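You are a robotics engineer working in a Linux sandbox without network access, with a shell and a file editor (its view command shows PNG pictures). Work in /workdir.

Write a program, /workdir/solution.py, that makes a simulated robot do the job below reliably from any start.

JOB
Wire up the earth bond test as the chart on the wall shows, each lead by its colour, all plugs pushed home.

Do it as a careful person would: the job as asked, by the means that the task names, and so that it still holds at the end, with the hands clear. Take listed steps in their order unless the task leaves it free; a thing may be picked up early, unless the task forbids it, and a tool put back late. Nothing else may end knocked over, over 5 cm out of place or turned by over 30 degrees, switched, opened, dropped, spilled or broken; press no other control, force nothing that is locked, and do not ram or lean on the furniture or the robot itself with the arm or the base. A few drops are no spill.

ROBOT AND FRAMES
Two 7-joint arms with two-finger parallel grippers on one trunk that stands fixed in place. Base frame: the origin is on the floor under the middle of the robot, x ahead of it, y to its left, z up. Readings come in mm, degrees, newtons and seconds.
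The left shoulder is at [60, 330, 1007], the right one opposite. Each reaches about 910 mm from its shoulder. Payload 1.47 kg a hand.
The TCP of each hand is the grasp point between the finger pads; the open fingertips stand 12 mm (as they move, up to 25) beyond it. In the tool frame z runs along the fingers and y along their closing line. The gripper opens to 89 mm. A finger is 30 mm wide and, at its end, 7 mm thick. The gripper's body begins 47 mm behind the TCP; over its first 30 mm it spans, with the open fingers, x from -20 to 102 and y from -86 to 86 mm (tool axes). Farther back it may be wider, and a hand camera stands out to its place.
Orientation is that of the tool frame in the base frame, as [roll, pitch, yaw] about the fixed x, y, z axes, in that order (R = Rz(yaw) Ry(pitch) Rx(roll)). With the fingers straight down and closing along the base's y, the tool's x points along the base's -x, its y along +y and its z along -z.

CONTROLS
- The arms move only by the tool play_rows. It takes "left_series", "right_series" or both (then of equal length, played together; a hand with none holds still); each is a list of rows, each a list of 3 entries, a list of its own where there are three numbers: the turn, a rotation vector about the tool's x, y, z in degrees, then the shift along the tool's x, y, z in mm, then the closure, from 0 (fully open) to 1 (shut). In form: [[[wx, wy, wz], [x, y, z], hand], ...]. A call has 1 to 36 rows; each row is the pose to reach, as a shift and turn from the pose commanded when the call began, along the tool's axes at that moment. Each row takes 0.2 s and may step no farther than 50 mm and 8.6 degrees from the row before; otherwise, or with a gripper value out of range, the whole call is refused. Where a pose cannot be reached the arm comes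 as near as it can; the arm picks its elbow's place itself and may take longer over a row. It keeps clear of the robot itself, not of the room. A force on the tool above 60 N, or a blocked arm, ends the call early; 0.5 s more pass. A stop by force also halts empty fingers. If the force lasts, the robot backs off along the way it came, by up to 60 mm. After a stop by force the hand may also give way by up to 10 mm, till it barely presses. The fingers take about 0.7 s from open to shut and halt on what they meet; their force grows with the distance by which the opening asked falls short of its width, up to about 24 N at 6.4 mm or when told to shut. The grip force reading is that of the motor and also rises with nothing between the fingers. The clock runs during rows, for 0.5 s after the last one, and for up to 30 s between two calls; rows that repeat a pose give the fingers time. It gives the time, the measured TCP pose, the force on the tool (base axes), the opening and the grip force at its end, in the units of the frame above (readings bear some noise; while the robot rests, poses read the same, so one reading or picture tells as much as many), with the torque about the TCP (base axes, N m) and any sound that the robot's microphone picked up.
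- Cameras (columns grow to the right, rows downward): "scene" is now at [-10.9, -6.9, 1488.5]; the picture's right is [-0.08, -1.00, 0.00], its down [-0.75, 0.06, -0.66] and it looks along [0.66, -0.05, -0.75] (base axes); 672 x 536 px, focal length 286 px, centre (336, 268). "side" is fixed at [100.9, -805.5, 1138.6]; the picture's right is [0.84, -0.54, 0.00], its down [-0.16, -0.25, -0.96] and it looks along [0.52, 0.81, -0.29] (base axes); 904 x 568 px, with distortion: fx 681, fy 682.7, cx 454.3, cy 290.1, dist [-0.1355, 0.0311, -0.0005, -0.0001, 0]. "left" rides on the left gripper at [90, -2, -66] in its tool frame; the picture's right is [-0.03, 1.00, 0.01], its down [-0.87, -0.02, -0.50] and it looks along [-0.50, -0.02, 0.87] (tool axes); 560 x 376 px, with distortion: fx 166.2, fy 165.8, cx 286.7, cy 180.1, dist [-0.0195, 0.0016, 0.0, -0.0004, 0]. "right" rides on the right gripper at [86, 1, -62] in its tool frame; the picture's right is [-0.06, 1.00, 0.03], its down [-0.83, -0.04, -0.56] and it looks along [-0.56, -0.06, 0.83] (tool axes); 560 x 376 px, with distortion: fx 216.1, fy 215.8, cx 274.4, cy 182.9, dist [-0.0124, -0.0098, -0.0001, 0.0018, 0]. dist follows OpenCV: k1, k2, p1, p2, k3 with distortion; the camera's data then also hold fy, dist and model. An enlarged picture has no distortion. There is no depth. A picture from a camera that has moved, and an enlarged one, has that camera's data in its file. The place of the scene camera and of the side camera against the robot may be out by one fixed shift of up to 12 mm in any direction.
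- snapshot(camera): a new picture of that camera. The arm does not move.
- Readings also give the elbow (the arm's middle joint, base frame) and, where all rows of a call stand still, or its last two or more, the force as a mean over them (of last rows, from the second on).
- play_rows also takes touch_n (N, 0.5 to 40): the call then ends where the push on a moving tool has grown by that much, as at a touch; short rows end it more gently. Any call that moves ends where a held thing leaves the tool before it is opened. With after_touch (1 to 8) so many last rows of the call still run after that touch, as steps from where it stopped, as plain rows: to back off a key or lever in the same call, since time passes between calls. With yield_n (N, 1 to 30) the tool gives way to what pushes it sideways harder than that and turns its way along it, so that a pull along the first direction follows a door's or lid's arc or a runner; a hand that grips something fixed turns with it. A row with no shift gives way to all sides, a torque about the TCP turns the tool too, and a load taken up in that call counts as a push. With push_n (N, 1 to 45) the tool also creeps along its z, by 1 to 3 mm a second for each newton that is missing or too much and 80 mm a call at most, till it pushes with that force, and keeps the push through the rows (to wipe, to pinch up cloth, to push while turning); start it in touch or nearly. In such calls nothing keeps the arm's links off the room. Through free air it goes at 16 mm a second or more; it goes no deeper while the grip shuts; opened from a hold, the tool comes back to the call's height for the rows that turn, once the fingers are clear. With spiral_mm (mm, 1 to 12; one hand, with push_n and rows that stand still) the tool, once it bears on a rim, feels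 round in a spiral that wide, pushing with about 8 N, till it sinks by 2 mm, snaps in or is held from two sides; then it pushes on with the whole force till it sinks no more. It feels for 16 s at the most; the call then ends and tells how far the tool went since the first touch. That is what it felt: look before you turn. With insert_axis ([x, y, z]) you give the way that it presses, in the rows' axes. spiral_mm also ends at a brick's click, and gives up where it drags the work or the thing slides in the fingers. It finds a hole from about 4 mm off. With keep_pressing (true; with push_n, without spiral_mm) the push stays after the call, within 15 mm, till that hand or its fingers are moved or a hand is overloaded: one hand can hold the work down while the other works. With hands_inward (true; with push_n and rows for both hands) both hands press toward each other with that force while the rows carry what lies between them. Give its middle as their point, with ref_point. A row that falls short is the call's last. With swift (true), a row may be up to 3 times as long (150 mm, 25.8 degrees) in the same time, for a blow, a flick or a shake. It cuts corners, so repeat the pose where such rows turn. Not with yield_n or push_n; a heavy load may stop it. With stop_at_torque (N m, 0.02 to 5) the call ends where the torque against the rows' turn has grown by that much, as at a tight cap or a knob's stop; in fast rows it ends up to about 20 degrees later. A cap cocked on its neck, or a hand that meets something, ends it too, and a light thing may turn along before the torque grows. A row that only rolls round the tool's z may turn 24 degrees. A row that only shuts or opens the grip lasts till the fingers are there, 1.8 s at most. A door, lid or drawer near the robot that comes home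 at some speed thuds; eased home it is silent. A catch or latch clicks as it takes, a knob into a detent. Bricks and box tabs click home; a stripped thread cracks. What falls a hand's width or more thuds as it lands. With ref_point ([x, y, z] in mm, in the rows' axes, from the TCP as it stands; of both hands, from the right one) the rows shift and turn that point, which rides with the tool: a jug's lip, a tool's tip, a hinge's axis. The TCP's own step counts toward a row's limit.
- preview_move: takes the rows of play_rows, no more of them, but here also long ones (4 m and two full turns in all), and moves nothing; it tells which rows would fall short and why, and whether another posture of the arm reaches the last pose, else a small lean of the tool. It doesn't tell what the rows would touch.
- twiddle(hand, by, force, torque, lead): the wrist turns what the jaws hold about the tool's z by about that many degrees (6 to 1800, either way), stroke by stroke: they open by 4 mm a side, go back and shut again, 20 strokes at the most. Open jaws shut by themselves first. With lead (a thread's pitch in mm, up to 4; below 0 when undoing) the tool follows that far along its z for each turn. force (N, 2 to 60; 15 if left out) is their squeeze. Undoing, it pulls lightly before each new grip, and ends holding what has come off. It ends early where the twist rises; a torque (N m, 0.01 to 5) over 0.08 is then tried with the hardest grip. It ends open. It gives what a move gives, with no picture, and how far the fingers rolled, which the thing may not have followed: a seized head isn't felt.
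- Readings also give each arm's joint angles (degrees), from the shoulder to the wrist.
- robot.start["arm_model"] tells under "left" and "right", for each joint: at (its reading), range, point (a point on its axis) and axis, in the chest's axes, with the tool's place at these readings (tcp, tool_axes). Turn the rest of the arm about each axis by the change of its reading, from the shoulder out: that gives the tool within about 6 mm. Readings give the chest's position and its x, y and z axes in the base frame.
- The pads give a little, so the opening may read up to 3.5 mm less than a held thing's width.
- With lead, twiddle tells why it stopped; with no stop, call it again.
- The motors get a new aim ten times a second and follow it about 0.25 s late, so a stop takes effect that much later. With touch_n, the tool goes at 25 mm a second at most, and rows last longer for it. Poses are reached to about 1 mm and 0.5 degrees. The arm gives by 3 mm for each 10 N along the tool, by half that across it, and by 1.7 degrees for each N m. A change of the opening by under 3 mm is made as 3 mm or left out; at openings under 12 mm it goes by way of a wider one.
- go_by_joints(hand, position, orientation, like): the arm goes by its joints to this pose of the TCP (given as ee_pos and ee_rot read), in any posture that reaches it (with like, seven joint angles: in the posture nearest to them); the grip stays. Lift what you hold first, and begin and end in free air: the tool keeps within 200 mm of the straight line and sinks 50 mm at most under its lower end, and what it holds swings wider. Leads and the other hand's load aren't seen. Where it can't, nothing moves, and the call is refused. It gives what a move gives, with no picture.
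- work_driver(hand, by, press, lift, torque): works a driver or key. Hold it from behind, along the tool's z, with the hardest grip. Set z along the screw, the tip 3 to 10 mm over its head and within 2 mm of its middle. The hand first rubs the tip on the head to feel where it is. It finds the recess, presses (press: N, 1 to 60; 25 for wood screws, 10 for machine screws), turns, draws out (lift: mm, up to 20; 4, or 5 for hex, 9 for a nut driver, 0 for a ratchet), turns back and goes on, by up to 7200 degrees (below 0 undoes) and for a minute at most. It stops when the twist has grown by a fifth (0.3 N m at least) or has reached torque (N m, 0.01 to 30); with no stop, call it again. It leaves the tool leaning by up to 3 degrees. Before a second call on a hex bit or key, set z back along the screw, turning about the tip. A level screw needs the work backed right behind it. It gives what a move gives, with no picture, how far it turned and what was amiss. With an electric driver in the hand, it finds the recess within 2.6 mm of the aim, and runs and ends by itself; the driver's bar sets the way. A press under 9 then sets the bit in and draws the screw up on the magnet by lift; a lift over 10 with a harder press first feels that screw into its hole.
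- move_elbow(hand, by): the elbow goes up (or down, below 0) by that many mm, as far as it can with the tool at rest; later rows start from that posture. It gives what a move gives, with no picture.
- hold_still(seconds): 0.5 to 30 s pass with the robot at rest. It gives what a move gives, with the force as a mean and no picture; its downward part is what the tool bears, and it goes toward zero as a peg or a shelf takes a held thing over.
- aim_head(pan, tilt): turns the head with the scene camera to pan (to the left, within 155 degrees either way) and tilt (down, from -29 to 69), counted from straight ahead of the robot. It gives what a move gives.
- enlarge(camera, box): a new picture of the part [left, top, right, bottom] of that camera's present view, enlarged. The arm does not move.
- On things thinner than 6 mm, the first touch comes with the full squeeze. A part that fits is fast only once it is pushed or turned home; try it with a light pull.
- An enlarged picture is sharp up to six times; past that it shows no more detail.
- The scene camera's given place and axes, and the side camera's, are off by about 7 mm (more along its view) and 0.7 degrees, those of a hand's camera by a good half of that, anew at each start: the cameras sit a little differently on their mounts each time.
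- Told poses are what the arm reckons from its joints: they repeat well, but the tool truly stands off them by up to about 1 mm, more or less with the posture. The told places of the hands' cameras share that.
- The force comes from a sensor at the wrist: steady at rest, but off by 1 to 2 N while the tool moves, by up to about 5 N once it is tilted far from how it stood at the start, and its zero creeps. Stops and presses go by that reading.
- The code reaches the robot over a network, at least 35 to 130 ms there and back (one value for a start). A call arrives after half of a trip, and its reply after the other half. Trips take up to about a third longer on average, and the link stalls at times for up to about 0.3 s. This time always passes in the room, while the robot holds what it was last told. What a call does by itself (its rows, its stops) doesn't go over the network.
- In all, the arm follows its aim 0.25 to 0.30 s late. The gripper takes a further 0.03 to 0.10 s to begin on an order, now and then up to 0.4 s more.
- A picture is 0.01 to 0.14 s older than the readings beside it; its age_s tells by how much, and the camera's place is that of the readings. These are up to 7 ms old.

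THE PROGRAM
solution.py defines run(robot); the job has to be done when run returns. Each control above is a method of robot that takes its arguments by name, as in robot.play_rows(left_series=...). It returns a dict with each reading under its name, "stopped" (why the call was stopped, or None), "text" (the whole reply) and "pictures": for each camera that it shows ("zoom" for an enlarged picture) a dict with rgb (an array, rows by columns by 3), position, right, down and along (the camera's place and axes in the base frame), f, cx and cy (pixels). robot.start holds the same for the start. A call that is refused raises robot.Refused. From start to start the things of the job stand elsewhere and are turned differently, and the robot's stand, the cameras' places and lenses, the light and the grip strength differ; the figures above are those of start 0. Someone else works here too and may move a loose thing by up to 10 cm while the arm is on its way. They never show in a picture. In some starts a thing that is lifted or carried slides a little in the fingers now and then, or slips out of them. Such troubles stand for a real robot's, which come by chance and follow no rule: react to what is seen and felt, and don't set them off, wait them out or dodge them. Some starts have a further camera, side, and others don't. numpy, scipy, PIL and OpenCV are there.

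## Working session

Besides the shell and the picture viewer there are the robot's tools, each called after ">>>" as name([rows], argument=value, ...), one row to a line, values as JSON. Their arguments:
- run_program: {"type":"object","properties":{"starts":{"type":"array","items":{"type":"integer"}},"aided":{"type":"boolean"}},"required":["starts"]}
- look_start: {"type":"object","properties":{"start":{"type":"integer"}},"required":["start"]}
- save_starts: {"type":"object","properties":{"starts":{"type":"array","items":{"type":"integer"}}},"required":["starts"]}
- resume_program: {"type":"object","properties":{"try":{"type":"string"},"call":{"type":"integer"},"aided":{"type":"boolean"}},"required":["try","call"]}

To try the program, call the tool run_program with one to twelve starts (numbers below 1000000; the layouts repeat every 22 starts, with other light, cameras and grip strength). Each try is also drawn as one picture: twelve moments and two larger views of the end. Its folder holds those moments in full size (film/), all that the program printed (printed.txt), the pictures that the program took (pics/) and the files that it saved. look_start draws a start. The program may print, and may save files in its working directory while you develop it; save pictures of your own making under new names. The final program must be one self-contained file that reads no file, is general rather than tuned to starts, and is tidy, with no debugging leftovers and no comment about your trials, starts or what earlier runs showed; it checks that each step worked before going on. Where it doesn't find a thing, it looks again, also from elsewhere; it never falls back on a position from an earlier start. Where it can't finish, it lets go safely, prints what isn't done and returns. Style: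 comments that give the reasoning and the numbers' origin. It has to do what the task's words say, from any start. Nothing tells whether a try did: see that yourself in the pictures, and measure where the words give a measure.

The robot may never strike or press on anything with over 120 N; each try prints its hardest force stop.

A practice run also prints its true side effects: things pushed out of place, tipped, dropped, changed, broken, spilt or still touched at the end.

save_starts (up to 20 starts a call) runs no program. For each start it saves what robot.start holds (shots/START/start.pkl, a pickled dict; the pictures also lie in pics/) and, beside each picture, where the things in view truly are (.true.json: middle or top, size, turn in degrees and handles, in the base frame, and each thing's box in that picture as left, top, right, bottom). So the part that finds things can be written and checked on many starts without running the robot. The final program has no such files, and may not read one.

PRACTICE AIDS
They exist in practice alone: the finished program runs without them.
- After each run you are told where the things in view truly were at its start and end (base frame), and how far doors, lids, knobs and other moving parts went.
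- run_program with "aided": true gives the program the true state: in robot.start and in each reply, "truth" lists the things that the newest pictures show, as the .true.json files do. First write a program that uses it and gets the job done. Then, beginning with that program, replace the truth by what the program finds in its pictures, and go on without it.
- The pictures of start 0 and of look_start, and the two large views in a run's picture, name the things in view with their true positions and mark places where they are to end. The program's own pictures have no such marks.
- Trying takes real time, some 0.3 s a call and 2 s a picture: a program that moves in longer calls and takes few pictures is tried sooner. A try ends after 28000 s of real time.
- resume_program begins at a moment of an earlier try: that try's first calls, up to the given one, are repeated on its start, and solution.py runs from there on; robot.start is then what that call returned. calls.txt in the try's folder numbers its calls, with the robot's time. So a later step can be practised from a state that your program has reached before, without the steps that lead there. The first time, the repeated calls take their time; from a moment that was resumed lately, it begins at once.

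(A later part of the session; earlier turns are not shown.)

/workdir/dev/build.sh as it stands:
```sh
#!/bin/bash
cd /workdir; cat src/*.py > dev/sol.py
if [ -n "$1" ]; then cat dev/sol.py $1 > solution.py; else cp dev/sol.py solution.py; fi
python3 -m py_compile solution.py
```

```bash
cd /workdir && cat src/70_plan.py dev/tail_dbg.py dev/brief.py; dev/build.sh dev/tail_dbg.py
```

```text
# ---------------------------------------------------------------- planning

# The fingers' middle is this far behind the plug's shoulder: they then stay 5 mm or more off the panel.
PLUGGING_HOLDS = (20, 24)
# Behind a plug that sticks in its socket: on its boot, with the fingers just clear of its body.
BOOT_HOLD = pose([-BODY - FINGER_HALF - 6, 0, -3])
# A carried plug is this far above the sockets, so that the fingers pass over the plugged leads.
CARRY_HEIGHT = 30
STAND_OFF = PIN + 8
# Held by its cable farther back than this, a plug isn't lifted off the bench but trails behind the hand.
LIFTING_HOLD = 75


@dataclass(eq=False)
class Hold:
    frame: np.ndarray       # level, at a lying plug's axis height or above, x toward the pin
    back: float             # along the lead from the plug's shoulder
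    clutter: float = 0.0    # 0 where the fingers have room, up to 3

    @property
    def on_body(self):
        return self.back < BODY

    @property
    def gap(self):
        return 20 if self.on_body else 16


@dataclass(eq=False)
class Target:
    socket: int
    other_end: np.ndarray = None    # where the cable leaves the lead's other plug, if that is known
    tethered: bool = False          # that plug is in its socket


@dataclass(eq=False)
class Plan:
    arm: Arm
    hold: Hold
    posture: np.ndarray     # at the first pose of the approach
    approach: list          # tool poses, the last one on the hold
    carry: list             # tool poses, the last one above the socket's front or the new spot
    plugging: bool


def hanging_loop(sockets):
    """The course of a plugged lead seen from above, in the row's frame: half an ellipse behind its plugs."""
    ends = SOCKET_OFFSETS[sockets]
    half = np.ptp(ends) / 2
    depth = np.sqrt(max(2 * (CABLE_LENGTH / np.pi) ** 2 - half ** 2, 0))
    angles = np.linspace(0, np.pi, 40)
    return np.vstack([grid([0, -20], ends),
                      np.column_stack([-BODY - BOOT - depth * np.sin(angles), ends.mean() + half * np.cos(angles)])])


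def lead_order(bench, plugs, wiring, row):
    """The order of colours that least often draws a lead from under another, or hangs one over loose plugs."""
    def conflict(first, later):
        loop = hanging_loop(wiring[first])
        distances = [norm(loop - within(row, plug.middle)[:2], axis=1).min() for plug in plugs[later]]
        return (sum(np.exp(-(distance / 35) ** 2) for distance in distances)
                + 0.6 * sum(bench.hidden_by(plug, later) for plug in plugs[first]))

    costs = {pair: conflict(*pair) for pair in itertools.permutations(plugs, 2)}
    return min(itertools.permutations(plugs),
               key=lambda order: sum(costs[pair] for pair in itertools.combinations(order, 2)))


def possible_holds(plug, course, sure, floor):
    """Holds on the plug's body, and on its cable where 30 mm of it, a finger's width, were seen."""
    holds = []
    for back in () if plug.hidden else (*PLUGGING_HOLDS, 12, 4):
        place = apply(plug.frame, [-back, 0, 0])
        place[2] = floor if plug.lying else max(place[2] - 4, floor)
        holds.append(Hold(level_pose(place, yaw_of(plug.frame)), back))
    for index in range(12, len(course) - 3, 2):
        piece = course[index - 3:index + 4]
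        if sure[index - 3:index + 4].mean() > 0.8:
            place = piece.mean(axis=0)
            place[2] = max(piece[:, 2].min() - 4, floor)
            holds.append(Hold(level_pose(place, bearing(piece[0] - piece[-1])), index * COURSE_STEP))
    return holds


def clutter(hold, points):
    """How much is in the fingers' way at a hold, or hangs over the pin and would be lifted by it."""
    x, y, z = within(hold.frame, points).T
    lanes = (np.abs(x) < FINGER_HALF + 1) & (np.abs(y) < hold.gap / 2 + FINGER_END) & (z > -10)
    over = (x > 0) & (x < hold.back + PIN - 3) & (np.abs(y) < 5) & (z > 6) & hold.on_body
    return 3 * (1 - np.exp(-(lanes.sum() + over.sum()) / 60))


class Planner:
    """Chooses an arm, a hold and a path that keep clear of the furniture and the seated plugs."""

    def __init__(self, row, arms, seated, failures):
        self.row, self.arms, self.failures = row, arms, failures
        self.boxes = np.array([*OBSTACLES, *(((-BODY - BOOT, y - 7, -99), (0, y + 7, 7))
                                             for y in SOCKET_OFFSETS[list(seated)])])

    def clear(self, path, gap, load=np.empty((0, 3))):
        points = np.vstack([hand_points(gap), load])
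        return all(clearance(within(self.row, apply(tool, points)), self.boxes) > 4
                   for tool in interpolate(path[0], path, 20, 10))

    @staticmethod
    def first_posture(arm, path):
        """The posture from which the arm can follow the whole path, found from its end backward."""
        posture = None
        for tool in interpolate(path[-1], path[::-1], 200, 60):
            posture = arm.kinematics.posture(tool, None if posture is None else posture[6])
            if posture is None:
                break
        return posture

    def at(self, tool, x=None, z=None):
        """The pose moved back to at most x, and to the height z, in the row's frame."""
        local = inv(self.row) @ tool
        if x is not None:
            local[0, 3] = min(local[0, 3], x)
        if z is not None:
            local[2, 3] = z
        return self.row @ local

    def connect(self, arm, hold, grasp, end, plugging):
        """A plan from a grasp to the tool's last pose, or None."""
        if not self.clear([grasp], hold.gap) or not (plugging or self.clear([end], hold.gap)):
            return None
        if self.first_posture(arm, [grasp, end]) is None:
            return None
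        height = CARRY_HEIGHT + grasp[2, 3] - hold.frame[2, 3]
        above = self.at(grasp, z=height)
        # Drawn back to where the fingers came down, the pin can't pick up a cable as it rises.
        drawn = shifted(grasp, 3 * UP - 24 * hold.frame[:3, 0])
        leaving = [drawn, self.at(drawn, z=height)]
        if not (hold.on_body and self.clear([grasp, *leaving], hold.gap)):
            leaving = [above]
        arrival = self.at(shifted(end, -self.row[:3, 0] * STAND_OFF * plugging), z=height)
        pin = within(grasp, apply(hold.frame, [[(hold.back + PIN) * hold.on_body, 0, 0]]))
        # Straight if that is clear, else by way of a line farther from the panel.
        for x in (-45, -80, -130):
            path = [self.at(leaving[-1], x=x), self.at(arrival, x=x), arrival]
            if self.clear(path, hold.gap, pin) and self.clear([leaving[-1], path[0]], hold.gap):
                break
        else:
            return None
        for back in (0, 50, 100):
            approach = [self.at(shifted(grasp, [-back, 0, 0]), z=TRAVEL_HEIGHT), above, grasp]
            posture = self.first_posture(arm, [*approach, leaving[-1], *path, end])
            if posture is not None and self.clear(approach, hold.gap):
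                return Plan(arm, hold, posture, approach, leaving + path, plugging)
        return None

    def handy(self, spot, socket):
        """Whether a plug laid there could be plugged in next, even if its cable turns it a little."""
        def reaches(arm, yaw, lean):
            held = pose([-PLUGGING_HOLDS[0], 0, 0]) @ grip(lean)
            path = [spot @ level_pose([0, 0, 0], yaw) @ held, arm.survey.socket(socket) @ held]
            return self.first_posture(arm, path) is not None

        return all(any(reaches(arm, yaw, lean) for lean in (8, 20) for arm in self.arms) for yaw in (-20, 20))

    def destinations(self, plug, hold, spots, target):
        """Where the hold has to go to bring the plug to each spot, as far as the bench and the cable allow."""
        for spot in spots:
            way_back = plug.frame[:3, 3] - spot[:3, 3]
            if hold.back < LIFTING_HOLD and not plug.hidden:
                place = spot @ inv(level_pose([*plug.frame[:2, 3], hold.frame[2, 3]], yaw_of(plug.frame))) @ hold.frame
            elif norm(way_back) > 40:
                place = level_pose(spot[:3, 3], bearing(way_back)) @ pose([10 - hold.back, 0, 0])
            else:
                continue
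            # The plug's own 40 mm are left as slack, for the bends at both ends.
            taut = target.tethered and norm(place[:3, 3] - target.other_end) > CABLE_LENGTH - hold.back - 15
            if not taut and within(self.row, place[:3, 3])[0] > BENCH_FRONT + 10:
                yield place

    def plan(self, arms, plug, holds, target, spots, reluctance):
        """The best way to plug in or, failing that, to move the plug to one of spots() first.

        reluctance is the cost of such a detour, on the scale of a hold's clutter.
        """
        options = []
        for hold, arm in itertools.product(holds, arms):
            place, socket = hold.frame[:3, 3], arm.survey.socket(target.socket)
            cost = (hold.clutter + 1.2 * sum(norm(place - failure) < 12 for failure in self.failures)
                    + abs(hold.back - PLUGGING_HOLDS[0]) / 150 + max(hold.back - LIFTING_HOLD, 0) / 100
                    - arm.outward * (place[1] + socket[1, 3] + 2 * yaw_of(hold.frame)) / 5000)
            if plug.lying and hold.back in PLUGGING_HOLDS:
                # A lean lifts the pads' front corners off the plug, so the grip is then further forward.
                leans = (8, 15, 20) if hold.back == PLUGGING_HOLDS[0] else (8,)
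                options += [(cost + (lean - 8) / 25 + (hold.back - PLUGGING_HOLDS[0]) / 15, arm, hold, lean, None)
                            for lean in leans]
            options += [(cost + reluctance + abs(lean - 8) / 60 + spin / 600, arm, hold, lean, spin)
                        for lean in (8, 22, 35, -15) for spin in (0, 180)]
        for _, arm, hold, lean, spin in sorted(options, key=lambda option: option[0]):
            held = level_pose([0, 0, 0], spin or 0) @ grip(lean)
            grasp = hold.frame @ held
            if not self.clear([grasp], hold.gap) or arm.kinematics.posture(grasp) is None:
                continue
            if spin is None:
                places = [arm.survey.socket(target.socket) @ pose([-hold.back, 0, 0])]
            else:
                places = itertools.islice(self.destinations(plug, hold, spots(), target), 10)
            for place in places:
                plan = self.connect(arm, hold, grasp, place @ held, spin is None)
                if plan:
                    return plan
        raise Trouble(f"no way was found to take the {plug.colour} plug")

    def nearest_first(self, point):
        return sorted(self.arms, key=lambda arm: -arm.outward * point[1])

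    def behind(self, socket):
        """A plan to come down behind the plug in a socket."""
        arms = self.nearest_first(apply(self.row, [0, SOCKET_OFFSETS[socket], 0]))
        for lean, arm in itertools.product((8, 20), arms):
            hold = Hold(arm.survey.socket(socket) @ BOOT_HOLD, 0)
            grasp = hold.frame @ grip(lean)
            plan = self.connect(arm, hold, grasp, shifted(grasp, 15 * self.row[:3, 0]), True)
            if plan:
                return plan
        raise Trouble(f"socket {SOCKET_NAMES[socket]} is out of reach")

    def viewpoint(self, arms, point):
        """An arm and a pose whose camera looks down on the point, from beside the head's line of sight."""
        x, y, _ = within(self.row, point)
        outward = 1 if point[1] > 0 else -1
        for ahead, aside, lean in ((40, 40, -5), (20, 60, 0), (0, 80, 8), (-30, 90, 15), (-70, 90, 25)):
            for arm, side in itertools.product(arms, (outward, -outward)):
                tool = self.row @ hand_pose([x + ahead, y + side * aside, TRAVEL_HEIGHT], 0, lean)
                if self.clear([tool], 20) and arm.kinematics.posture(tool) is not None:
                    return arm, tool
        raise Trouble("no hand can look there")


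def free_spots(bench, row, plug, target):
    """Frames where the plug could be laid with room for the fingers, the best first."""
    own = bench.outline([point + grid([-12, 12], [-12, 12], [0]) for point in plug.course[:22]])
    taken = (bench.others(plug.colour) > 0.5) | ((bench.masks[plug.colour] > 0.5) & ~own)
    room = ndimage.distance_transform_edt(~taken) * bench.step
    # Plugged leads hang about 35 mm up, so both that height and the bench have to be free.
    probes = grid([-35, -20, -5, 8], [0], [0, 18, 35])
    spots = [row @ level_pose([x, y, PLUG_WIDTH / 2 - SOCKET_HEIGHT], yaw)
             for x, y, yaw in grid(range(-225, -60, 10), range(-430, 431, 10), [-30, 0, 30])]
    points = np.array([apply(spot, probes) for spot in spots])
    distance = norm(points[:, 3] - plug.middle, axis=1)
    costs = (np.maximum(32 - bench.read(room, points).min(axis=1), 0) / 8 + np.abs(distance - 50) / 120
             + np.maximum(-190 - within(row, points[:, 3])[:, 0], 0) / 80
             + np.abs([wrap(yaw_of(spot) - yaw_of(row)) for spot in spots]) / 100)
    costs += np.abs(within(row, points[:, 3])[:, 1] - SOCKET_OFFSETS[target.socket]) / 600
    if target.other_end is not None:        # the cable should stay slack
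        costs += np.maximum(np.abs(norm(points[:, 0] - target.other_end, axis=1) - 150) - 80, 0) / 20
    chosen = []
    for index in np.argsort(costs)[:1200]:
        if not chosen or norm(points[index, 3] - points[chosen, 3], axis=1).min() > 25:
            chosen.append(index)
    return [spots[index] for index in chosen]




# ================= debugging
import pickle,time,traceback
np.set_printoptions(precision=1,suppress=True,linewidth=220)
_LOG=[];_S={'t':0,'n':0,'truth':None,'job':None,'calls':0,'k':0}
def _log(*a):
    _LOG.append(f"[{_S['calls']} {_S['t']:.0f}s] "+' '.join(str(x) for x in a));open('log.txt','w').write('\n'.join(_LOG)+'\n')
class _R:
    def __init__(s,r): s._r=r;s.start=r.start;s.Refused=r.Refused
    def __getattr__(s,n):
        f=getattr(s._r,n)
        def g(**k):
            r=f(**k);_S['calls']+=1;_S['t']=r.get('time',_S['t'])
            if r.get('truth'): _S['truth']=r['truth']
            _S['last']=r
            if n in('play_rows','go_by_joints'):
                ex=[l[:150] for l in r['text'].split('\n') if not l.startswith(('left_','right_','chest','head pan','time')) and 'joints allow' not in l and 'as much as was asked' not in l and l!='heard: snap']
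                if ex: _log('   ',n,ex)
            return r
        return g
def _true(c=None):
    out=[]
    for t in _S['truth'] or []:
        if 'plug' in t['name'] and (c is None or t['name'].startswith(c)): out.append((t['name'].split()[0],np.array(t['centre']),t.get('yaw',0)+90,t.get('tilt',0)))
    return out
def _near(p,c=None):
    T=_true(c)
    return min(T,key=lambda x:norm(x[1]-p)) if T else None
def _wrap(o,n,before=None,after=None):
    f=getattr(o,n) if not isinstance(o,dict) else o[n]
    def g(*a,**k):
        if before: before(*a,**k)
        try: r=f(*a,**k)
        except Trouble as e:
            if n in('step','push_again','prepare','check_depths'): _log('TROUBLE',e)
            raise
        if after: after(r,*a,**k)
        return r
    if isinstance(o,dict): o[n]=g
    else: setattr(o,n,g)
def _dump(v): return dict(rgb=cv2.imencode('.png',v.rgb.astype(np.uint8))[1],f=v.focal,cx=v.centre[0]+.5,cy=v.centre[1]+.5,position=v.frame[:3,3],right=v.frame[:3,0],down=v.frame[:3,1],along=v.frame[:3,2])
def _map(r,self,views,*a):
    if len(views)==2: _S['n']+=1;_S['k']=0
    else: _S['k']+=1
    pickle.dump(([_dump(v) for v in views],a,dict(_S['job'].seated),_S['truth']),open(f"m{_S['n']:02d}{'fnopqrstu'[_S['k']]}.pkl",'wb'))
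_wrap(BenchMap,'__init__',after=_map)
_wrap(Job,'__init__',after=lambda r,s,*a:_S.update(job=s))
def _loc(p): return within(_S['job'].row,p).round()
def _state(s):
    pickle.dump(dict(row=s.row,wiring=s.wiring,seated=s.seated,sv=[(c.survey.row,c.survey.correction,c.survey.deviations) for c in [s.head,*s.arms]]),open(f"state{_S['calls']}.pkl",'wb'))
def _ov(far,s,*a):
    _state(s)
    o=[f"{i}{'S' if i in s.seated else 'O'}:{v:.2f}" for c in s.wiring for i in s.wiring[c] for v in [sticks_in(far,c,s.head.survey.socket(i))] if (v<1.05 if i in s.seated else v>0.6)]
    if o: _log("  seats?",*o)
_wrap(Job,'overview',after=_ov)
_wrap(Job,'choose',after=lambda r,s,far,plugs:_log(f"#{_S['n']}",r[0].colour,_loc(r[0].middle),round(yaw_of(r[0].frame)),'->',r[1].socket,'HIDDEN'*r[0].hidden,'|',' '.join(f"{c[:3]}"+''.join(f" {p.quality:.2f}" for p in g) for c,g in plugs.items())))
def _insp(r,*a):
    p,holds=r;t=_near(p.middle,p.colour)
    _log('  seen lying',p.lying,'' if t is None else f"err {within(p.frame,t[1])+[13,0,0]} {wrap(t[2]-yaw_of(p.frame)):.0f} tilt {t[3]}",' '.join(f"{h.back:.0f}:{h.clutter:.1f}" for h in holds))
_wrap(Job,'inspect',after=_insp)
_wrap(globals(),'pick',before=lambda p:_log('  plan',p.arm.name,'PLUG' if p.plugging else f'MOVE to {_loc(p.carry[-1][:3,3])}','back',p.hold.back,'lean',round(np.degrees(np.arccos(-p.approach[-1][2,2]))),'yaw',round(yaw_of(p.approach[-1])%360-180),round(yaw_of(p.carry[-1])%360-180)))
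_wrap(globals(),'lower',after=lambda r,*a:_S.update(h=r))
def _inhand(arm):
    t=_near(apply(arm.tool,[0,0,20]))
    return f"gap {arm.gap}"+('' if t is None else f" inhand {within(arm.tool,t[1])} tilt {t[3]}")
_wrap(globals(),'pick',after=lambda r,p:_log(f"  picked h {_S['h']:.1f}",_inhand(p.arm)))
_wrap(globals(),'carry',after=lambda r,p:_log('  carried',_inhand(p.arm),p.arm.force))
_tr=[]
def _mv(r,arm,*a,**k):
    I=_S.get('ins')
    if I and k.get('speed')==8: _tr.append(f"{I.depth():.1f}/{-I.load()[0][0]:.0f}"+(f"y{I.load()[0][1]:.0f}" if abs(I.load()[0][1])>1.5 else '')+(f"M{I.load()[1][1]*10:.0f},{I.load()[1][2]*10:.0f}" if norm(I.load()[1][1:])>.15 else '')+('*' if 'snap' in arm.heard else ''))
_wrap(Arm,'move',after=_mv)
_wrap(Insertion,'__init__',after=lambda r,s,*a:(_S.update(ins=s,h0=s.held),_tr.append('|')))
def _end(s,arm):
    I=_S.get('ins')
    if I:
        t=_near(I.socket[:3,3]);_log('  ins',f"p{_S.get('pr',0)}",' '.join(_tr),'turn',turn_vector((I.held@inv(_S['h0']))[:3,:3])[1:],'' if t is None else f"true {within(I.socket,t[1])+[13,0,0]}")
    _S['ins']=None;_tr.clear();_S['pr']=0
_wrap(Job,'withdraw',before=_end)
_wrap(Insertion,'caught',after=lambda r,s:_S.update(pr=_S.get('pr',0)+(not r)))
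_wrap(globals(),'seat_depth',after=lambda r,*a:_S.setdefault('dp',[]).append(float(r)))
_wrap(Job,'check_depths',after=lambda r,s:_log('DEPTHS',*_S.pop('dp')))
_wrap(Job,'step');_wrap(Job,'prepare');_wrap(Job,'push_again',before=lambda s,*a:_log('FINISH',a))
_run=run
def run(robot):
    try: _run(_R(robot))
    except Exception: _log(traceback.format_exc());raise
    j=_S['job'];print('seated',len(j.seated),'maps',_S['n'])
    if _S['truth']: _log('END',' '.join(f"{within(S,t[1])[0]+13:.1f}" if norm(t[1]-S[:3,3])<30 else 'MISSING' for c in j.wiring for i in j.wiring[c] for S in [j.head.survey.socket(i)] for t in [_near(S[:3,3],c)]))
# one short entry per step; details only where something is unusual
import sys,re,glob
for d in sorted(glob.glob(f'/workdir/runs/{sys.argv[1]}_start*'),key=lambda d:int(d.split('start')[1])):
    o=[];pk=None
    try: L=open(d+'/log.txt').read().split('\n')
    except FileNotFoundError: print(d,'no log');continue
    for l in L:
        l=l.split('] ',1)[-1].strip()
        if l.startswith('#'): o.append(' '+l.split()[0][1:]+l.split()[1][:3].replace('bla','K').replace('blu','B')[0].upper()+'?'*('HIDDEN' in l))
        elif l.startswith('seen lying False'): o.append('^')
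        elif l.startswith('plan'):
            b=re.search(r'back (\S+) lean (\S+)',l)
            if 'MOVE' in l: o.append(f"m{b[1]}")
        elif l.startswith('picked'):
            h=float(l.split()[2])
            if abs(h)>1.2: o.append(f'(h{h})')
        elif l.startswith('ins'):
            f=[int(x) for x in re.findall(r'/(-?\d+)',l.split('*')[0])]
            if not l.startswith('ins p0') or '*' not in l or max(f,default=0)>26 or l.count('|')>1: o.append('('+l.split()[1]+')'+'boot'*(l.count('|')>1)+f"{max(f,default=0)}N"+('' if '*' in l else '!nosnap'))
        elif l.startswith(('seen','carried')) or not l: pass
        else: o.append(' <'+l[:int(sys.argv[2]) if len(sys.argv)>2 else 90]+'>')
    print(d.split('start')[1]+':'+''.join(o))
```

>>> run_program(starts=[12,18,21,17], aided=true)

```text
start 12: the program ran to its end; ended at 718 s after 414 calls; force stops 0; side effects: none; picture: runs/017_start12/film.png
truly, at the start (base frame, mm): green lead middle [570.0, 324.0, 745.0]; green plug middle [618.0, 399.0, 748.0], turned -89.0 degrees; green plug middle [718.0, 332.0, 748.0], turned -56.0 degrees; red lead middle [459.0, 180.0, 745.0]; red plug middle [569.0, 237.0, 748.0], turned -87.0 degrees; red plug middle [549.0, 176.0, 748.0], turned -51.0 degrees; black lead middle [480.0, -16.0, 746.0]; black plug middle [539.0, 56.0, 748.0], turned -71.0 degrees; black plug middle [593.0, 0.0, 748.0], turned -81.0 degrees; yellow lead middle [485.0, -93.0, 745.0]; yellow plug middle [597.0, -34.0, 748.0], turned -70.0 degrees; yellow plug middle [580.0, -114.0, 748.0], turned -76.0 degrees; blue lead middle [484.0, -297.0, 745.0]; blue plug middle [576.0, -233.0, 748.0], turned -57.0 degrees; blue plug middle [588.0, -326.0, 748.0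], turned -74.0 degrees
truly, at the end (base frame, mm): green lead middle [551.0, 148.0, 762.0]; green plug middle [649.0, 237.0, 785.0], turned -85.0 degrees; green plug middle [664.0, 73.0, 785.0], turned -85.0 degrees; red lead middle [565.0, 85.0, 762.0]; red plug middle [653.0, 197.0, 785.0], turned -85.0 degrees; red plug middle [671.0, -7.0, 785.0], turned -85.0 degrees; black lead middle [570.0, 50.0, 761.0]; black plug middle [656.0, 157.0, 785.0], turned -85.0 degrees; black plug middle [675.0, -47.0, 785.0], turned -85.0 degrees; yellow lead middle [579.0, -74.0, 759.0]; yellow plug middle [667.0, 33.0, 785.0], turned -85.0 degrees; yellow plug middle [686.0, -171.0, 785.0], turned -85.0 degrees; blue lead middle [585.0, -143.0, 761.0]; blue plug middle [678.0, -87.0, 785.0], turned -85.0 degrees; blue plug middle [689.0, -211.0, 785.0], turned -85.0 degrees; card cover middle [393.0, 748.0, 757.0], turned -83.0 degrees
All five leads are plugged in as the chart shows.
seated 10 maps 13

start 18: the program ran to its end; ended at 872 s after 508 calls; force stops 0; side effects: none; picture: runs/017_start18/film.png
truly, at the start (base frame, mm): green lead middle [426.0, 327.0, 740.0]; green plug middle [504.0, 390.0, 743.0], turned -41.0 degrees; green plug middle [528.0, 342.0, 743.0], turned -69.0 degrees; red lead middle [484.0, 264.0, 739.0]; red plug middle [568.0, 197.0, 743.0], turned -138.0 degrees; red plug middle [541.0, 183.0, 743.0], turned -124.0 degrees; black lead middle [431.0, 59.0, 739.0]; black plug middle [510.0, 151.0, 743.0], turned -44.0 degrees; black plug middle [520.0, 91.0, 743.0], turned -46.0 degrees; yellow lead middle [419.0, -142.0, 739.0]; yellow plug middle [478.0, -39.0, 743.0], turned -34.0 degrees; yellow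 plug middle [518.0, -110.0, 743.0], turned -44.0 degrees; blue lead middle [475.0, -245.0, 739.0]; blue plug middle [613.0, -266.0, 743.0], turned -119.0 degrees; blue plug middle [497.0, -346.0, 743.0], turned -137.0 degrees
truly, at the end (base frame, mm): green lead middle [509.0, 252.0, 757.0]; green plug middle [599.0, 295.0, 779.0], turned -90.0 degrees; green plug middle [599.0, 130.0, 779.0], turned -90.0 degrees; red lead middle [504.0, 150.0, 755.0]; red plug middle [599.0, 255.0, 780.0], turned -90.0 degrees; red plug middle [600.0, 50.0, 780.0], turned -90.0 degrees; black lead middle [522.0, 152.0, 753.0]; black plug middle [599.0, 215.0, 779.0], turned -90.0 degrees; black plug middle [600.0, 10.0, 779.0], turned -91.0 degrees; yellow lead middle [504.0, -9.0, 753.0]; yellow plug middle [600.0, 90.0, 779.0], turned -90.0 degrees; yellow plug middle [600.0, -115.0, 779.0], turned -90.0 degrees; blue lead middle [502.0, -93.0, 755.0]; blue plug middle [600.0, -30.0, 780.0], turned -90.0 degrees; blue plug middle [600.0, -155.0, 780.0], turned -90.0 degrees; round brush middle [453.0, -609.0, 793.0], turned -53.0 degrees
Trying again: the lead is caught.
Trying again: the lead is caught.
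All five leads are plugged in as the chart shows.
seated 10 maps 17

start 21: the program ran to its end; ended at 711 s after 428 calls; force stops 0; side effects: none; picture: runs/017_start21/film.png
truly, at the start (base frame, mm): green lead middle [510.0, 316.0, 751.0]; green plug middle [575.0, 391.0, 754.0], turned -87.0 degrees; green plug middle [648.0, 298.0, 754.0], turned -80.0 degrees; red lead middle [443.0, 49.0, 751.0]; red plug middle [557.0, 133.0, 754.0], turned -71.0 degrees; red plug middle [530.0, 37.0, 754.0], turned -47.0 degrees; black lead middle [435.0, -118.0, 751.0]; black plug middle [499.0, -31.0, 754.0], turned -51.0 degrees; black plug middle [534.0, -74.0, 754.0], turned -51.0 degrees; yellow lead middle [454.0, -193.0, 753.0]; yellow plug middle [560.0, -186.0, 754.0], turned -113.0 degrees; yellow plug middle [550.0, -215.0, 754.0], turned -81.0 degrees; blue lead middle [525.0, -435.0, 751.0]; blue plug middle [629.0, -476.0, 754.0], turned -128.0 degrees; blue plug middle [605.0, -483.0, 754.0], turned -111.0 degrees
truly, at the end (base frame, mm): green lead middle [512.0, 79.0, 767.0]; green plug middle [613.0, 162.0, 792.0], turned -89.0 degrees; green plug middle [616.0, -3.0, 791.0], turned -89.0 degrees; red lead middle [517.0, 19.0, 766.0]; red plug middle [614.0, 122.0, 791.0], turned -88.0 degrees; red plug middle [619.0, -83.0, 791.0], turned -89.0 degrees; black lead middle [519.0, -22.0, 768.0]; black plug middle [615.0, 82.0, 791.0], turned -88.0 degrees; black plug middle [619.0, -123.0, 791.0], turned -89.0 degrees; yellow lead middle [522.0, -148.0, 768.0]; yellow plug middle [618.0, -43.0, 791.0], turned -88.0 degrees; yellow plug middle [622.0, -248.0, 791.0], turned -89.0 degrees; blue lead middle [520.0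, -229.0, 767.0]; blue plug middle [620.0, -163.0, 791.0], turned -88.0 degrees; blue plug middle [624.0, -288.0, 792.0], turned -88.0 degrees; round brush middle [465.0, -724.0, 798.0], turned -33.0 degrees
All five leads are plugged in as the chart shows.
seated 10 maps 12

start 17: the program ran to its end; ended at 798 s after 478 calls; force stops 0; side effects: none; picture: runs/017_start17/film.png
truly, at the start (base frame, mm): green lead middle [390.0, 363.0, 735.0]; green plug middle [447.0, 409.0, 738.0], turned -79.0 degrees; green plug middle [533.0, 379.0, 738.0], turned -86.0 degrees; red lead middle [476.0, 299.0, 734.0]; red plug middle [591.0, 236.0, 738.0], turned -101.0 degrees; red plug middle [527.0, 282.0, 738.0], turned -92.0 degrees; black lead middle [460.0, 148.0, 734.0]; black plug middle [549.0, 198.0, 738.0], turned -80.0 degrees; black plug middle [580.0, 97.0, 738.0], turned -104.0 degrees; yellow lead middle [405.0, -18.0, 735.0]; yellow plug middle [497.0, 57.0, 738.0], turned -42.0 degrees; yellow plug middle [510.0, -38.0, 738.0], turned -87.0 degrees; blue lead middle [561.0, -225.0, 734.0]; blue plug middle [638.0, -165.0, 738.0], turned -83.0 degrees; blue plug middle [685.0, -228.0, 738.0], turned -84.0 degrees
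truly, at the end (base frame, mm): green lead middle [501.0, 290.0, 750.0]; green plug middle [595.0, 381.0, 775.0], turned -85.0 degrees; green plug middle [610.0, 217.0, 774.0], turned -85.0 degrees; red lead middle [557.0, 232.0, 764.0]; red plug middle [617.0, 137.0, 775.0], turned 95.0 degrees; red plug middle [598.0, 341.0, 775.0], turned 95.0 degrees; black lead middle [516.0, 198.0, 746.0]; black plug middle [602.0, 301.0, 774.0], turned -85.0 degrees; black plug middle [620.0, 97.0, 774.0], turned -85.0 degrees; yellow lead middle [526.0, 68.0, 750.0]; yellow plug middle [613.0, 177.0, 775.0], turned -85.0 degrees; yellow plug middle [631.0, -27.0, 774.0], turned -85.0 degrees; blue lead middle [528.0, -17.0, 750.0]; blue plug middle [624.0, 57.0, 774.0], turned -85.0 degrees; blue plug middle [635.0, -67.0, 775.0], turned -85.0 degrees; round brush middle [460.0, -543.0, 782.0], turned -28.0 degrees
Trying again: the lead is caught.
All five leads are plugged in as the chart shows.
seated 10 maps 15
```

```bash
cd /workdir && python3 dev/brief.py 017 130; cat runs/017_start18/log.txt | cut -c1-220 | head -70
```

```text
12: 1Y 2Y 3K 4Km170 5K 6B 7B 8R 9R 10Gm120 11G 12G <DEPTHS 1.0 1.0 0.5 0.0 0.0 0.0 0.0 -0.5 0.5 0.0> <END -0.2 0.1 0.2 0.0 -0.3 0.4 -0.4 0.4 -0.1 -0.2>
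17: 1K 2K 3Y 4Y 5G 6G 7R(h1.3) <TROUBLE the lead is caught> 8Rm60 9R 10Rm4 11R(p0)29N <seats? 3S:0.90 4S:0.69> 12B <seats? 3S:0.90 4S:0.77> 13Bm60 <seats? 3S:0.90 4S:0.72> 14B <seats? 3S:0.96 4S:0.62> <DEPTHS 2.0 2.0 2.0 0.5 1.0 1.0 1.5 1.5 0.5 0.0> <END 0.0 0.4 -0.6 0.2 -0.2 -0.4 -0.2 -0.5 0.1 -0.0>
18: 1K^m60 2Km60 3K 4K 5Y 6Y 7G 8G 9Rm12(h1.7) <TROUBLE the lead is caught> <seats? 6S:1.03> 10R^m70 <TROUBLE the lead is caught> 11Rm110 12R 13R 14Bm60 15B 16B <DEPTHS 1.0 1.0 0.5 0.0 0.5 0.0 0.5 0.5 -0.5 0.0> <END -0.1 -0.6 -0.3 0.1 -0.4 0.0 0.3 -0.3 -0.1 -0.5>
21: 1K 2K 3R 4R 5Y 6Y 7G 8G 9Bm60 10B 11B <DEPTHS 1.0 0.5 0.5 -0.5 0.0 -0.5 0.0 0.0 -1.0 -0.5> <END 0.4 -0.6 0.4 0.4 0.4 -0.5 0.4 -0.6 -0.5 0.5>
[58 70s] #1 black [-94.  39. -37.] 44 -> 6  | gre 0.52 0.46 red 0.57 0.52 bla 0.53 0.52 yel 0.54 0.53 blu 0.54 0.53
[61 80s]   seen lying False err [-0.8  0.2  1.1] 3 tilt 90 20:1.3 24:1.0 12:2.4 4:2.7 60:0.0 70:0.0 80:0.0 90:0.0 100:0.0 110:0.0 120:0.0 130:0.0 140:0.0 150:0.0 160:0.0 170:0.0 180:0.0
[61 80s]   plan left MOVE to [-148.  -13.   51.] back 60 lean 8 yaw 54 13
[67 91s]   picked h -0.2 gap 2.7 inhand [-46.8  -6.3  28. ] tilt 90
[69 96s]   carried gap 2.7 inhand [-28.6 -10.3  58.3] tilt 41 [ 0.1 -0.2 -0.2]
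[77 109s] #2 black [-107.  101.  -37.] 31 -> 2  | gre 0.53 0.47 red 0.56 0.52 bla 0.54 0.50 yel 0.54 0.54 blu 0.54 0.53
[80 116s]   seen lying True err [-0.9 -0.7  0.7] -0 tilt 90 20:2.5 24:2.4 12:2.6 4:2.4 60:0.4 70:0.4 80:0.4 90:0.1 100:0.0 110:0.0 120:0.0 130:0.0 140:0.0 150:0.0 160:0.0 170:0.0
[80 116s]   plan left MOVE to [-197.   95.   51.] back 60 lean 8 yaw 7 -24
[86 127s]   picked h -0.1 gap 2.7 inhand [-47.6   2.8  28. ] tilt 90
[88 133s]   carried gap 2.7 inhand [-42.5   4.7  42.3] tilt 63 [-0.1 -0.1 -0.5]
[96 146s] #3 black [-146.   84.  -37.] -13 -> 2  | gre 0.53 0.47 red 0.57 0.52 bla 0.55 0.38 yel 0.54 0.53 blu 0.54 0.53
[99 154s]   seen lying True err [ 1.3 -0.4 -2.1] 10 tilt 90 20:0.9 24:0.8 12:0.9 4:0.9 60:0.1 70:0.0 80:0.0 90:0.0 100:0.0 110:0.0 120:0.0 130:0.0 140:0.0 150:0.0 160:0.0 170:0.0 180:0.0 190:0.0
[99 154s]   plan left PLUG back 20 lean 8 yaw -13 0
[105 164s]   picked h 0.1 gap 12.2 inhand [-8.9 -0.4 22.9] tilt 90
[108 176s]   carried gap 12.2 inhand [-9.1 -0.5 22.7] tilt 89 [-0.7 -0.9  0. ]
[121 193s]   ins p0 | -7.9/6 -7.7/-3y-5 -7.7/1 -7.8/4 -7.1/10 -6.8/12 -5.8/16 -5.3/18 -2.3/17* -1.2/27y2M-3,-0 turn [-0.6 -0.2] true [ 0.  -0.9  0.4]
[128 202s] #4 black [-103.  -22.  -37.] -50 -> 6  | gre 0.52 0.46 red 0.56 0.52 bla 0.56 yel 0.54 0.53 blu 0.54 0.53
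[131 211s]   seen lying True err [ 0.3 -0.2  0.7] -1 tilt 90 20:0.0 24:0.0 12:0.0 4:0.0 60:0.0 70:0.0 80:0.0 90:0.0 100:0.0 110:0.0 120:0.0 130:0.0 140:0.0 150:0.0 160:0.0 170:0.0 180:0.0 190:1.4
[131 211s]   plan right PLUG back 20 lean 8 yaw -50 0
[137 221s]   picked h 0.2 gap 12.2 inhand [-7.8  0.1 22.7] tilt 90
[140 230s]   carried gap 12.2 inhand [-7.3  0.1 23.1] tilt 90 [-0.8  0.1  0.1]
[154 249s]   ins p0 | -7.2/5y-2 -7.2/2y-5 -7.1/1 -7.1/6y-2 -6.4/9y-3 -6.0/11y-2 -5.3/14y-2 -3.7/15 -2.9/16y-2 -0.8/18* -0.8/25y-4M-2,-1 turn [ 0.6 -0.6] true [-0.2  0.   1. ]
[161 258s] #5 yellow [-136.  -90.  -37.] 56 -> 4  | gre 0.52 0.47 red 0.56 0.53 yel 0.54 0.53 blu 0.53 0.53
[164 267s]   seen lying True err [-1.3 -0.   0.7] -0 tilt 90 20:0.0 24:0.0 12:0.0 4:0.0 60:0.0 70:0.0 80:0.0 90:0.0 100:0.0 110:0.0 120:0.0 130:0.0 140:0.0 150:0.0 160:0.0 170:0.0 180:0.0 190:0.5
[164 267s]   plan left PLUG back 20 lean 8 yaw 56 0
[170 278s]   picked h -0.0 gap 12.2 inhand [-5.2  0.  22.2] tilt 90
[173 290s]   carried gap 12.2 inhand [-6.2 -0.9 22.3] tilt 90 [ 0.3 -0.7  0. ]
[188 309s]   ins p0 | -8.6/7 -8.9/-4y-6 -8.9/0 -8.9/5 -6.5/7 -5.4/8 -4.9/11 -4.3/14y2 -3.6/17y2 -2.2/18 0.2/17* 0.7/27y4M-2,-0 turn [-0.4  0.3] true [ 0.4 -0.9  0.5]
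[195 318s] #6 yellow [ -78. -137.  -37.] -45 -> 8  | gre 0.53 0.47 red 0.56 0.52 yel 0.49 blu 0.54 0.53
[198 326s]   seen lying True err [ 0.5 -0.2  0.7] 1 tilt 90 20:0.0 24:0.0 12:0.0 4:0.1 60:0.0 70:0.0 80:0.0 90:0.0 100:0.0 110:0.0 120:0.0 130:0.0 140:0.0 150:0.0 160:0.0 170:0.0 180:0.0 190:0.0
[198 326s]   plan right PLUG back 20 lean 8 yaw -44 0
[204 336s]   picked h 0.1 gap 12.2 inhand [-7.2  0.4 22.7] tilt 90
[207 345s]   carried gap 12.2 inhand [-7.7  0.5 23.9] tilt 93 [-0.8  0.  -0.1]
[218 360s]   ins p0 | -6.4/5 -6.4/0y-3 -6.4/-0 -5.7/4 -4.7/8y-2 -2.8/8 -0.9/9* -0.8/18y-3 turn [ 1.1 -0. ] true [-0.4  0.2 -0.1]
[225 368s] #7 green [-86. 292. -37.] 22 -> 3  | gre 0.52 0.47 red 0.56 0.53 blu 0.53 0.53
[228 374s]   seen lying True err [-0.5 -0.6  0.7] -0 tilt 90 20:0.1 24:0.6 12:0.0 4:0.0 60:2.6 70:2.2 80:1.4 90:0.0 100:0.0 110:0.0 120:0.0 130:0.6 140:2.2 150:2.2 160:2.9 170:2.9 180:2.9
[228 374s]   plan left PLUG back 20 lean 8 yaw 21 0
[234 385s]   picked h -0.1 gap 12.2 inhand [-7.3 -0.5 22.5] tilt 90
[237 398s]   carried gap 12.2 inhand [-7.  -0.9 22.7] tilt 89 [-0.2 -0.4  0.2]
[252 418s]   ins p0 | -8.5/7 -8.5/-5y-6 -8.5/-0 -8.5/5 -6.3/7 -5.1/10y2 -4.9/10 -4.4/15y2 -3.6/18 -1.9/19 0.8/18* 0.8/29y3M-3,0 turn [-0.6  0.3] true [-0.5 -0.9  0.5]
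[259 426s] #8 green [-111.  317.  -37.] 93 -> 0  | gre 0.51 red 0.53 0.52 blu 0.54 0.52
[262 432s]   seen lying True err [0.  0.5 0.7] -0 tilt 89 20:0.0 24:0.0 12:0.0 4:0.0 60:1.7 70:2.2 80:2.5 90:2.6 100:2.7 110:2.9 120:3.0 130:3.0 140:3.0 150:3.0 160:2.7 170:2.5 180:2.5 190:2.5
[262 432s]   plan left PLUG back 20 lean 8 yaw 93 0
[268 443s]   picked h 0.1 gap 12.2 inhand [-7.5 -0.6 22.1] tilt 89
[271 452s]   carried gap 12.2 inhand [-8.7 -0.8 21.5] tilt 89 [-0.4 -0.2 -0.1]
[285 470s]   ins p0 | -6.8/4 -7.0/-3y-5 -7.1/0y-2 -6.9/4 -6.1/8 -4.6/12 -4.1/14 -3.8/19 -2.7/22M-2,0 -0.4/21* -0.4/34y3M-4,-0 turn [-0.4  0.3] true [ 0.4 -0.8  0.3]
[292 477s] #9 red [-73. 135. -37.] -33 -> 5  | red 0.53 0.53 blu 0.54 0.53
[295 484s]   seen lying True err [ 0.9 -1.4  0.7] -1 tilt 90 20:0.9 24:1.1 12:0.0 4:0.0 60:2.0 70:2.6 80:2.8 90:3.0 100:2.7 110:2.6 120:0.2 130:0.0 140:0.0 150:0.0 160:0.0 170:0.0 180:0.6 190:2.8
[295 484s]   plan left MOVE to [-81. 300.  51.] back 12 lean 8 yaw -32 0
[301 494s]   picked h 1.7 gap 12.2 inhand [-0.1  0.1 23.2] tilt 90
[309 513s] TROUBLE the lead is caught
[312 516s]   seats? 6S:1.03
[312 516s] #10 red [-78. 212. -37.] 4 -> 5  | red 0.55 0.40 blu 0.54 0.53
[315 522s]   seen lying False err [ 0.2 -1.  -0.2] -2 tilt 100 20:1.8 24:1.8 12:1.8 4:1.8 60:0.3 70:0.0 80:2.5 90:2.6 100:2.5 110:0.7 120:0.0 130:0.0 140:0.0 150:0.0 160:0.0 170:0.2 180:0.1 190:0.2
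[315 522s]   plan left MOVE to [-131.  318.   51.] back 70 lean 8 yaw 19 16
[321 533s]   picked h 0.4 gap 1.5 inhand [-52.4 -11.5  22.5] tilt 102
[328 552s] TROUBLE the lead is caught
[331 553s] #11 red [-80. 264. -37.] -28 -> 5  | red 0.52 0.49 blu 0.54 0.52
[334 561s]   seen lying True err [-2.9 -0.3  0.7] -2 tilt 87 20:3.0 24:3.0 12:3.0 4:3.0 60:2.8 70:2.8 80:2.9 90:2.8 100:2.6 110:0.0 120:0.0 130:0.0 140:0.0 150:0.0 160:0.0 170:0.0 180:0.0 190:0.0
[334 561s]   plan left MOVE to [-263.   82.   51.] back 110 lean 8 yaw -30 41
[340 572s]   picked h -0.2 gap 1.9 inhand [-91.3  19.   34. ] tilt 86
[342 585s]   carried gap 1.9 inhand [-60.7  -9.1  91.9] tilt 65 [-0.1 -0.3  0.1]
[350 598s] #12 red [-188.  132.  -37.] 19 -> 5  | red 0.52 0.50 blu 0.54 0.53
[353 604s]   seen lying True err [ 0.4 -0.6  0.7] 0 tilt 90 20:0.0 24:0.0 12:0.0 4:0.0 60:0.0 70:0.0 80:0.0 90:0.0 100:0.0 110:0.0 120:0.0 130:0.0
[353 604s]   plan left PLUG back 20 lean 8 yaw 21 0
[359 614s]   picked h 0.3 gap 12.2 inhand [-8.6 -1.  22.8] tilt 90
[362 628s]   carried gap 12.2 inhand [-8.1 -0.8 23.2] tilt 90 [-0.3 -0.2 -0.1]
[374 644s]   ins p0 | -7.3/6 -7.4/-4y-6 -7.5/3 -7.3/5y2 -6.4/8y2 -5.4/11 -3.3/12y2 -1.4/13* -0.6/20y4 turn [-0.5 -0.1] true [ 0.3 -0.9  0.5]
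[381 653s] #13 red [-152.  178.  -37.] 72 -> 1  | red 0.56 blu 0.54 0.53
[384 659s]   seen lying True err [-0.7  0.1  0.7] -0 tilt 90 20:0.8 24:0.1 12:2.1 4:2.6 60:0.0 70:0.0 80:0.0 90:0.0 100:0.0 110:0.0 120:0.0 130:0.0 140:0.0 150:0.0 160:0.0 170:0.0 180:0.0 190:0.0
```

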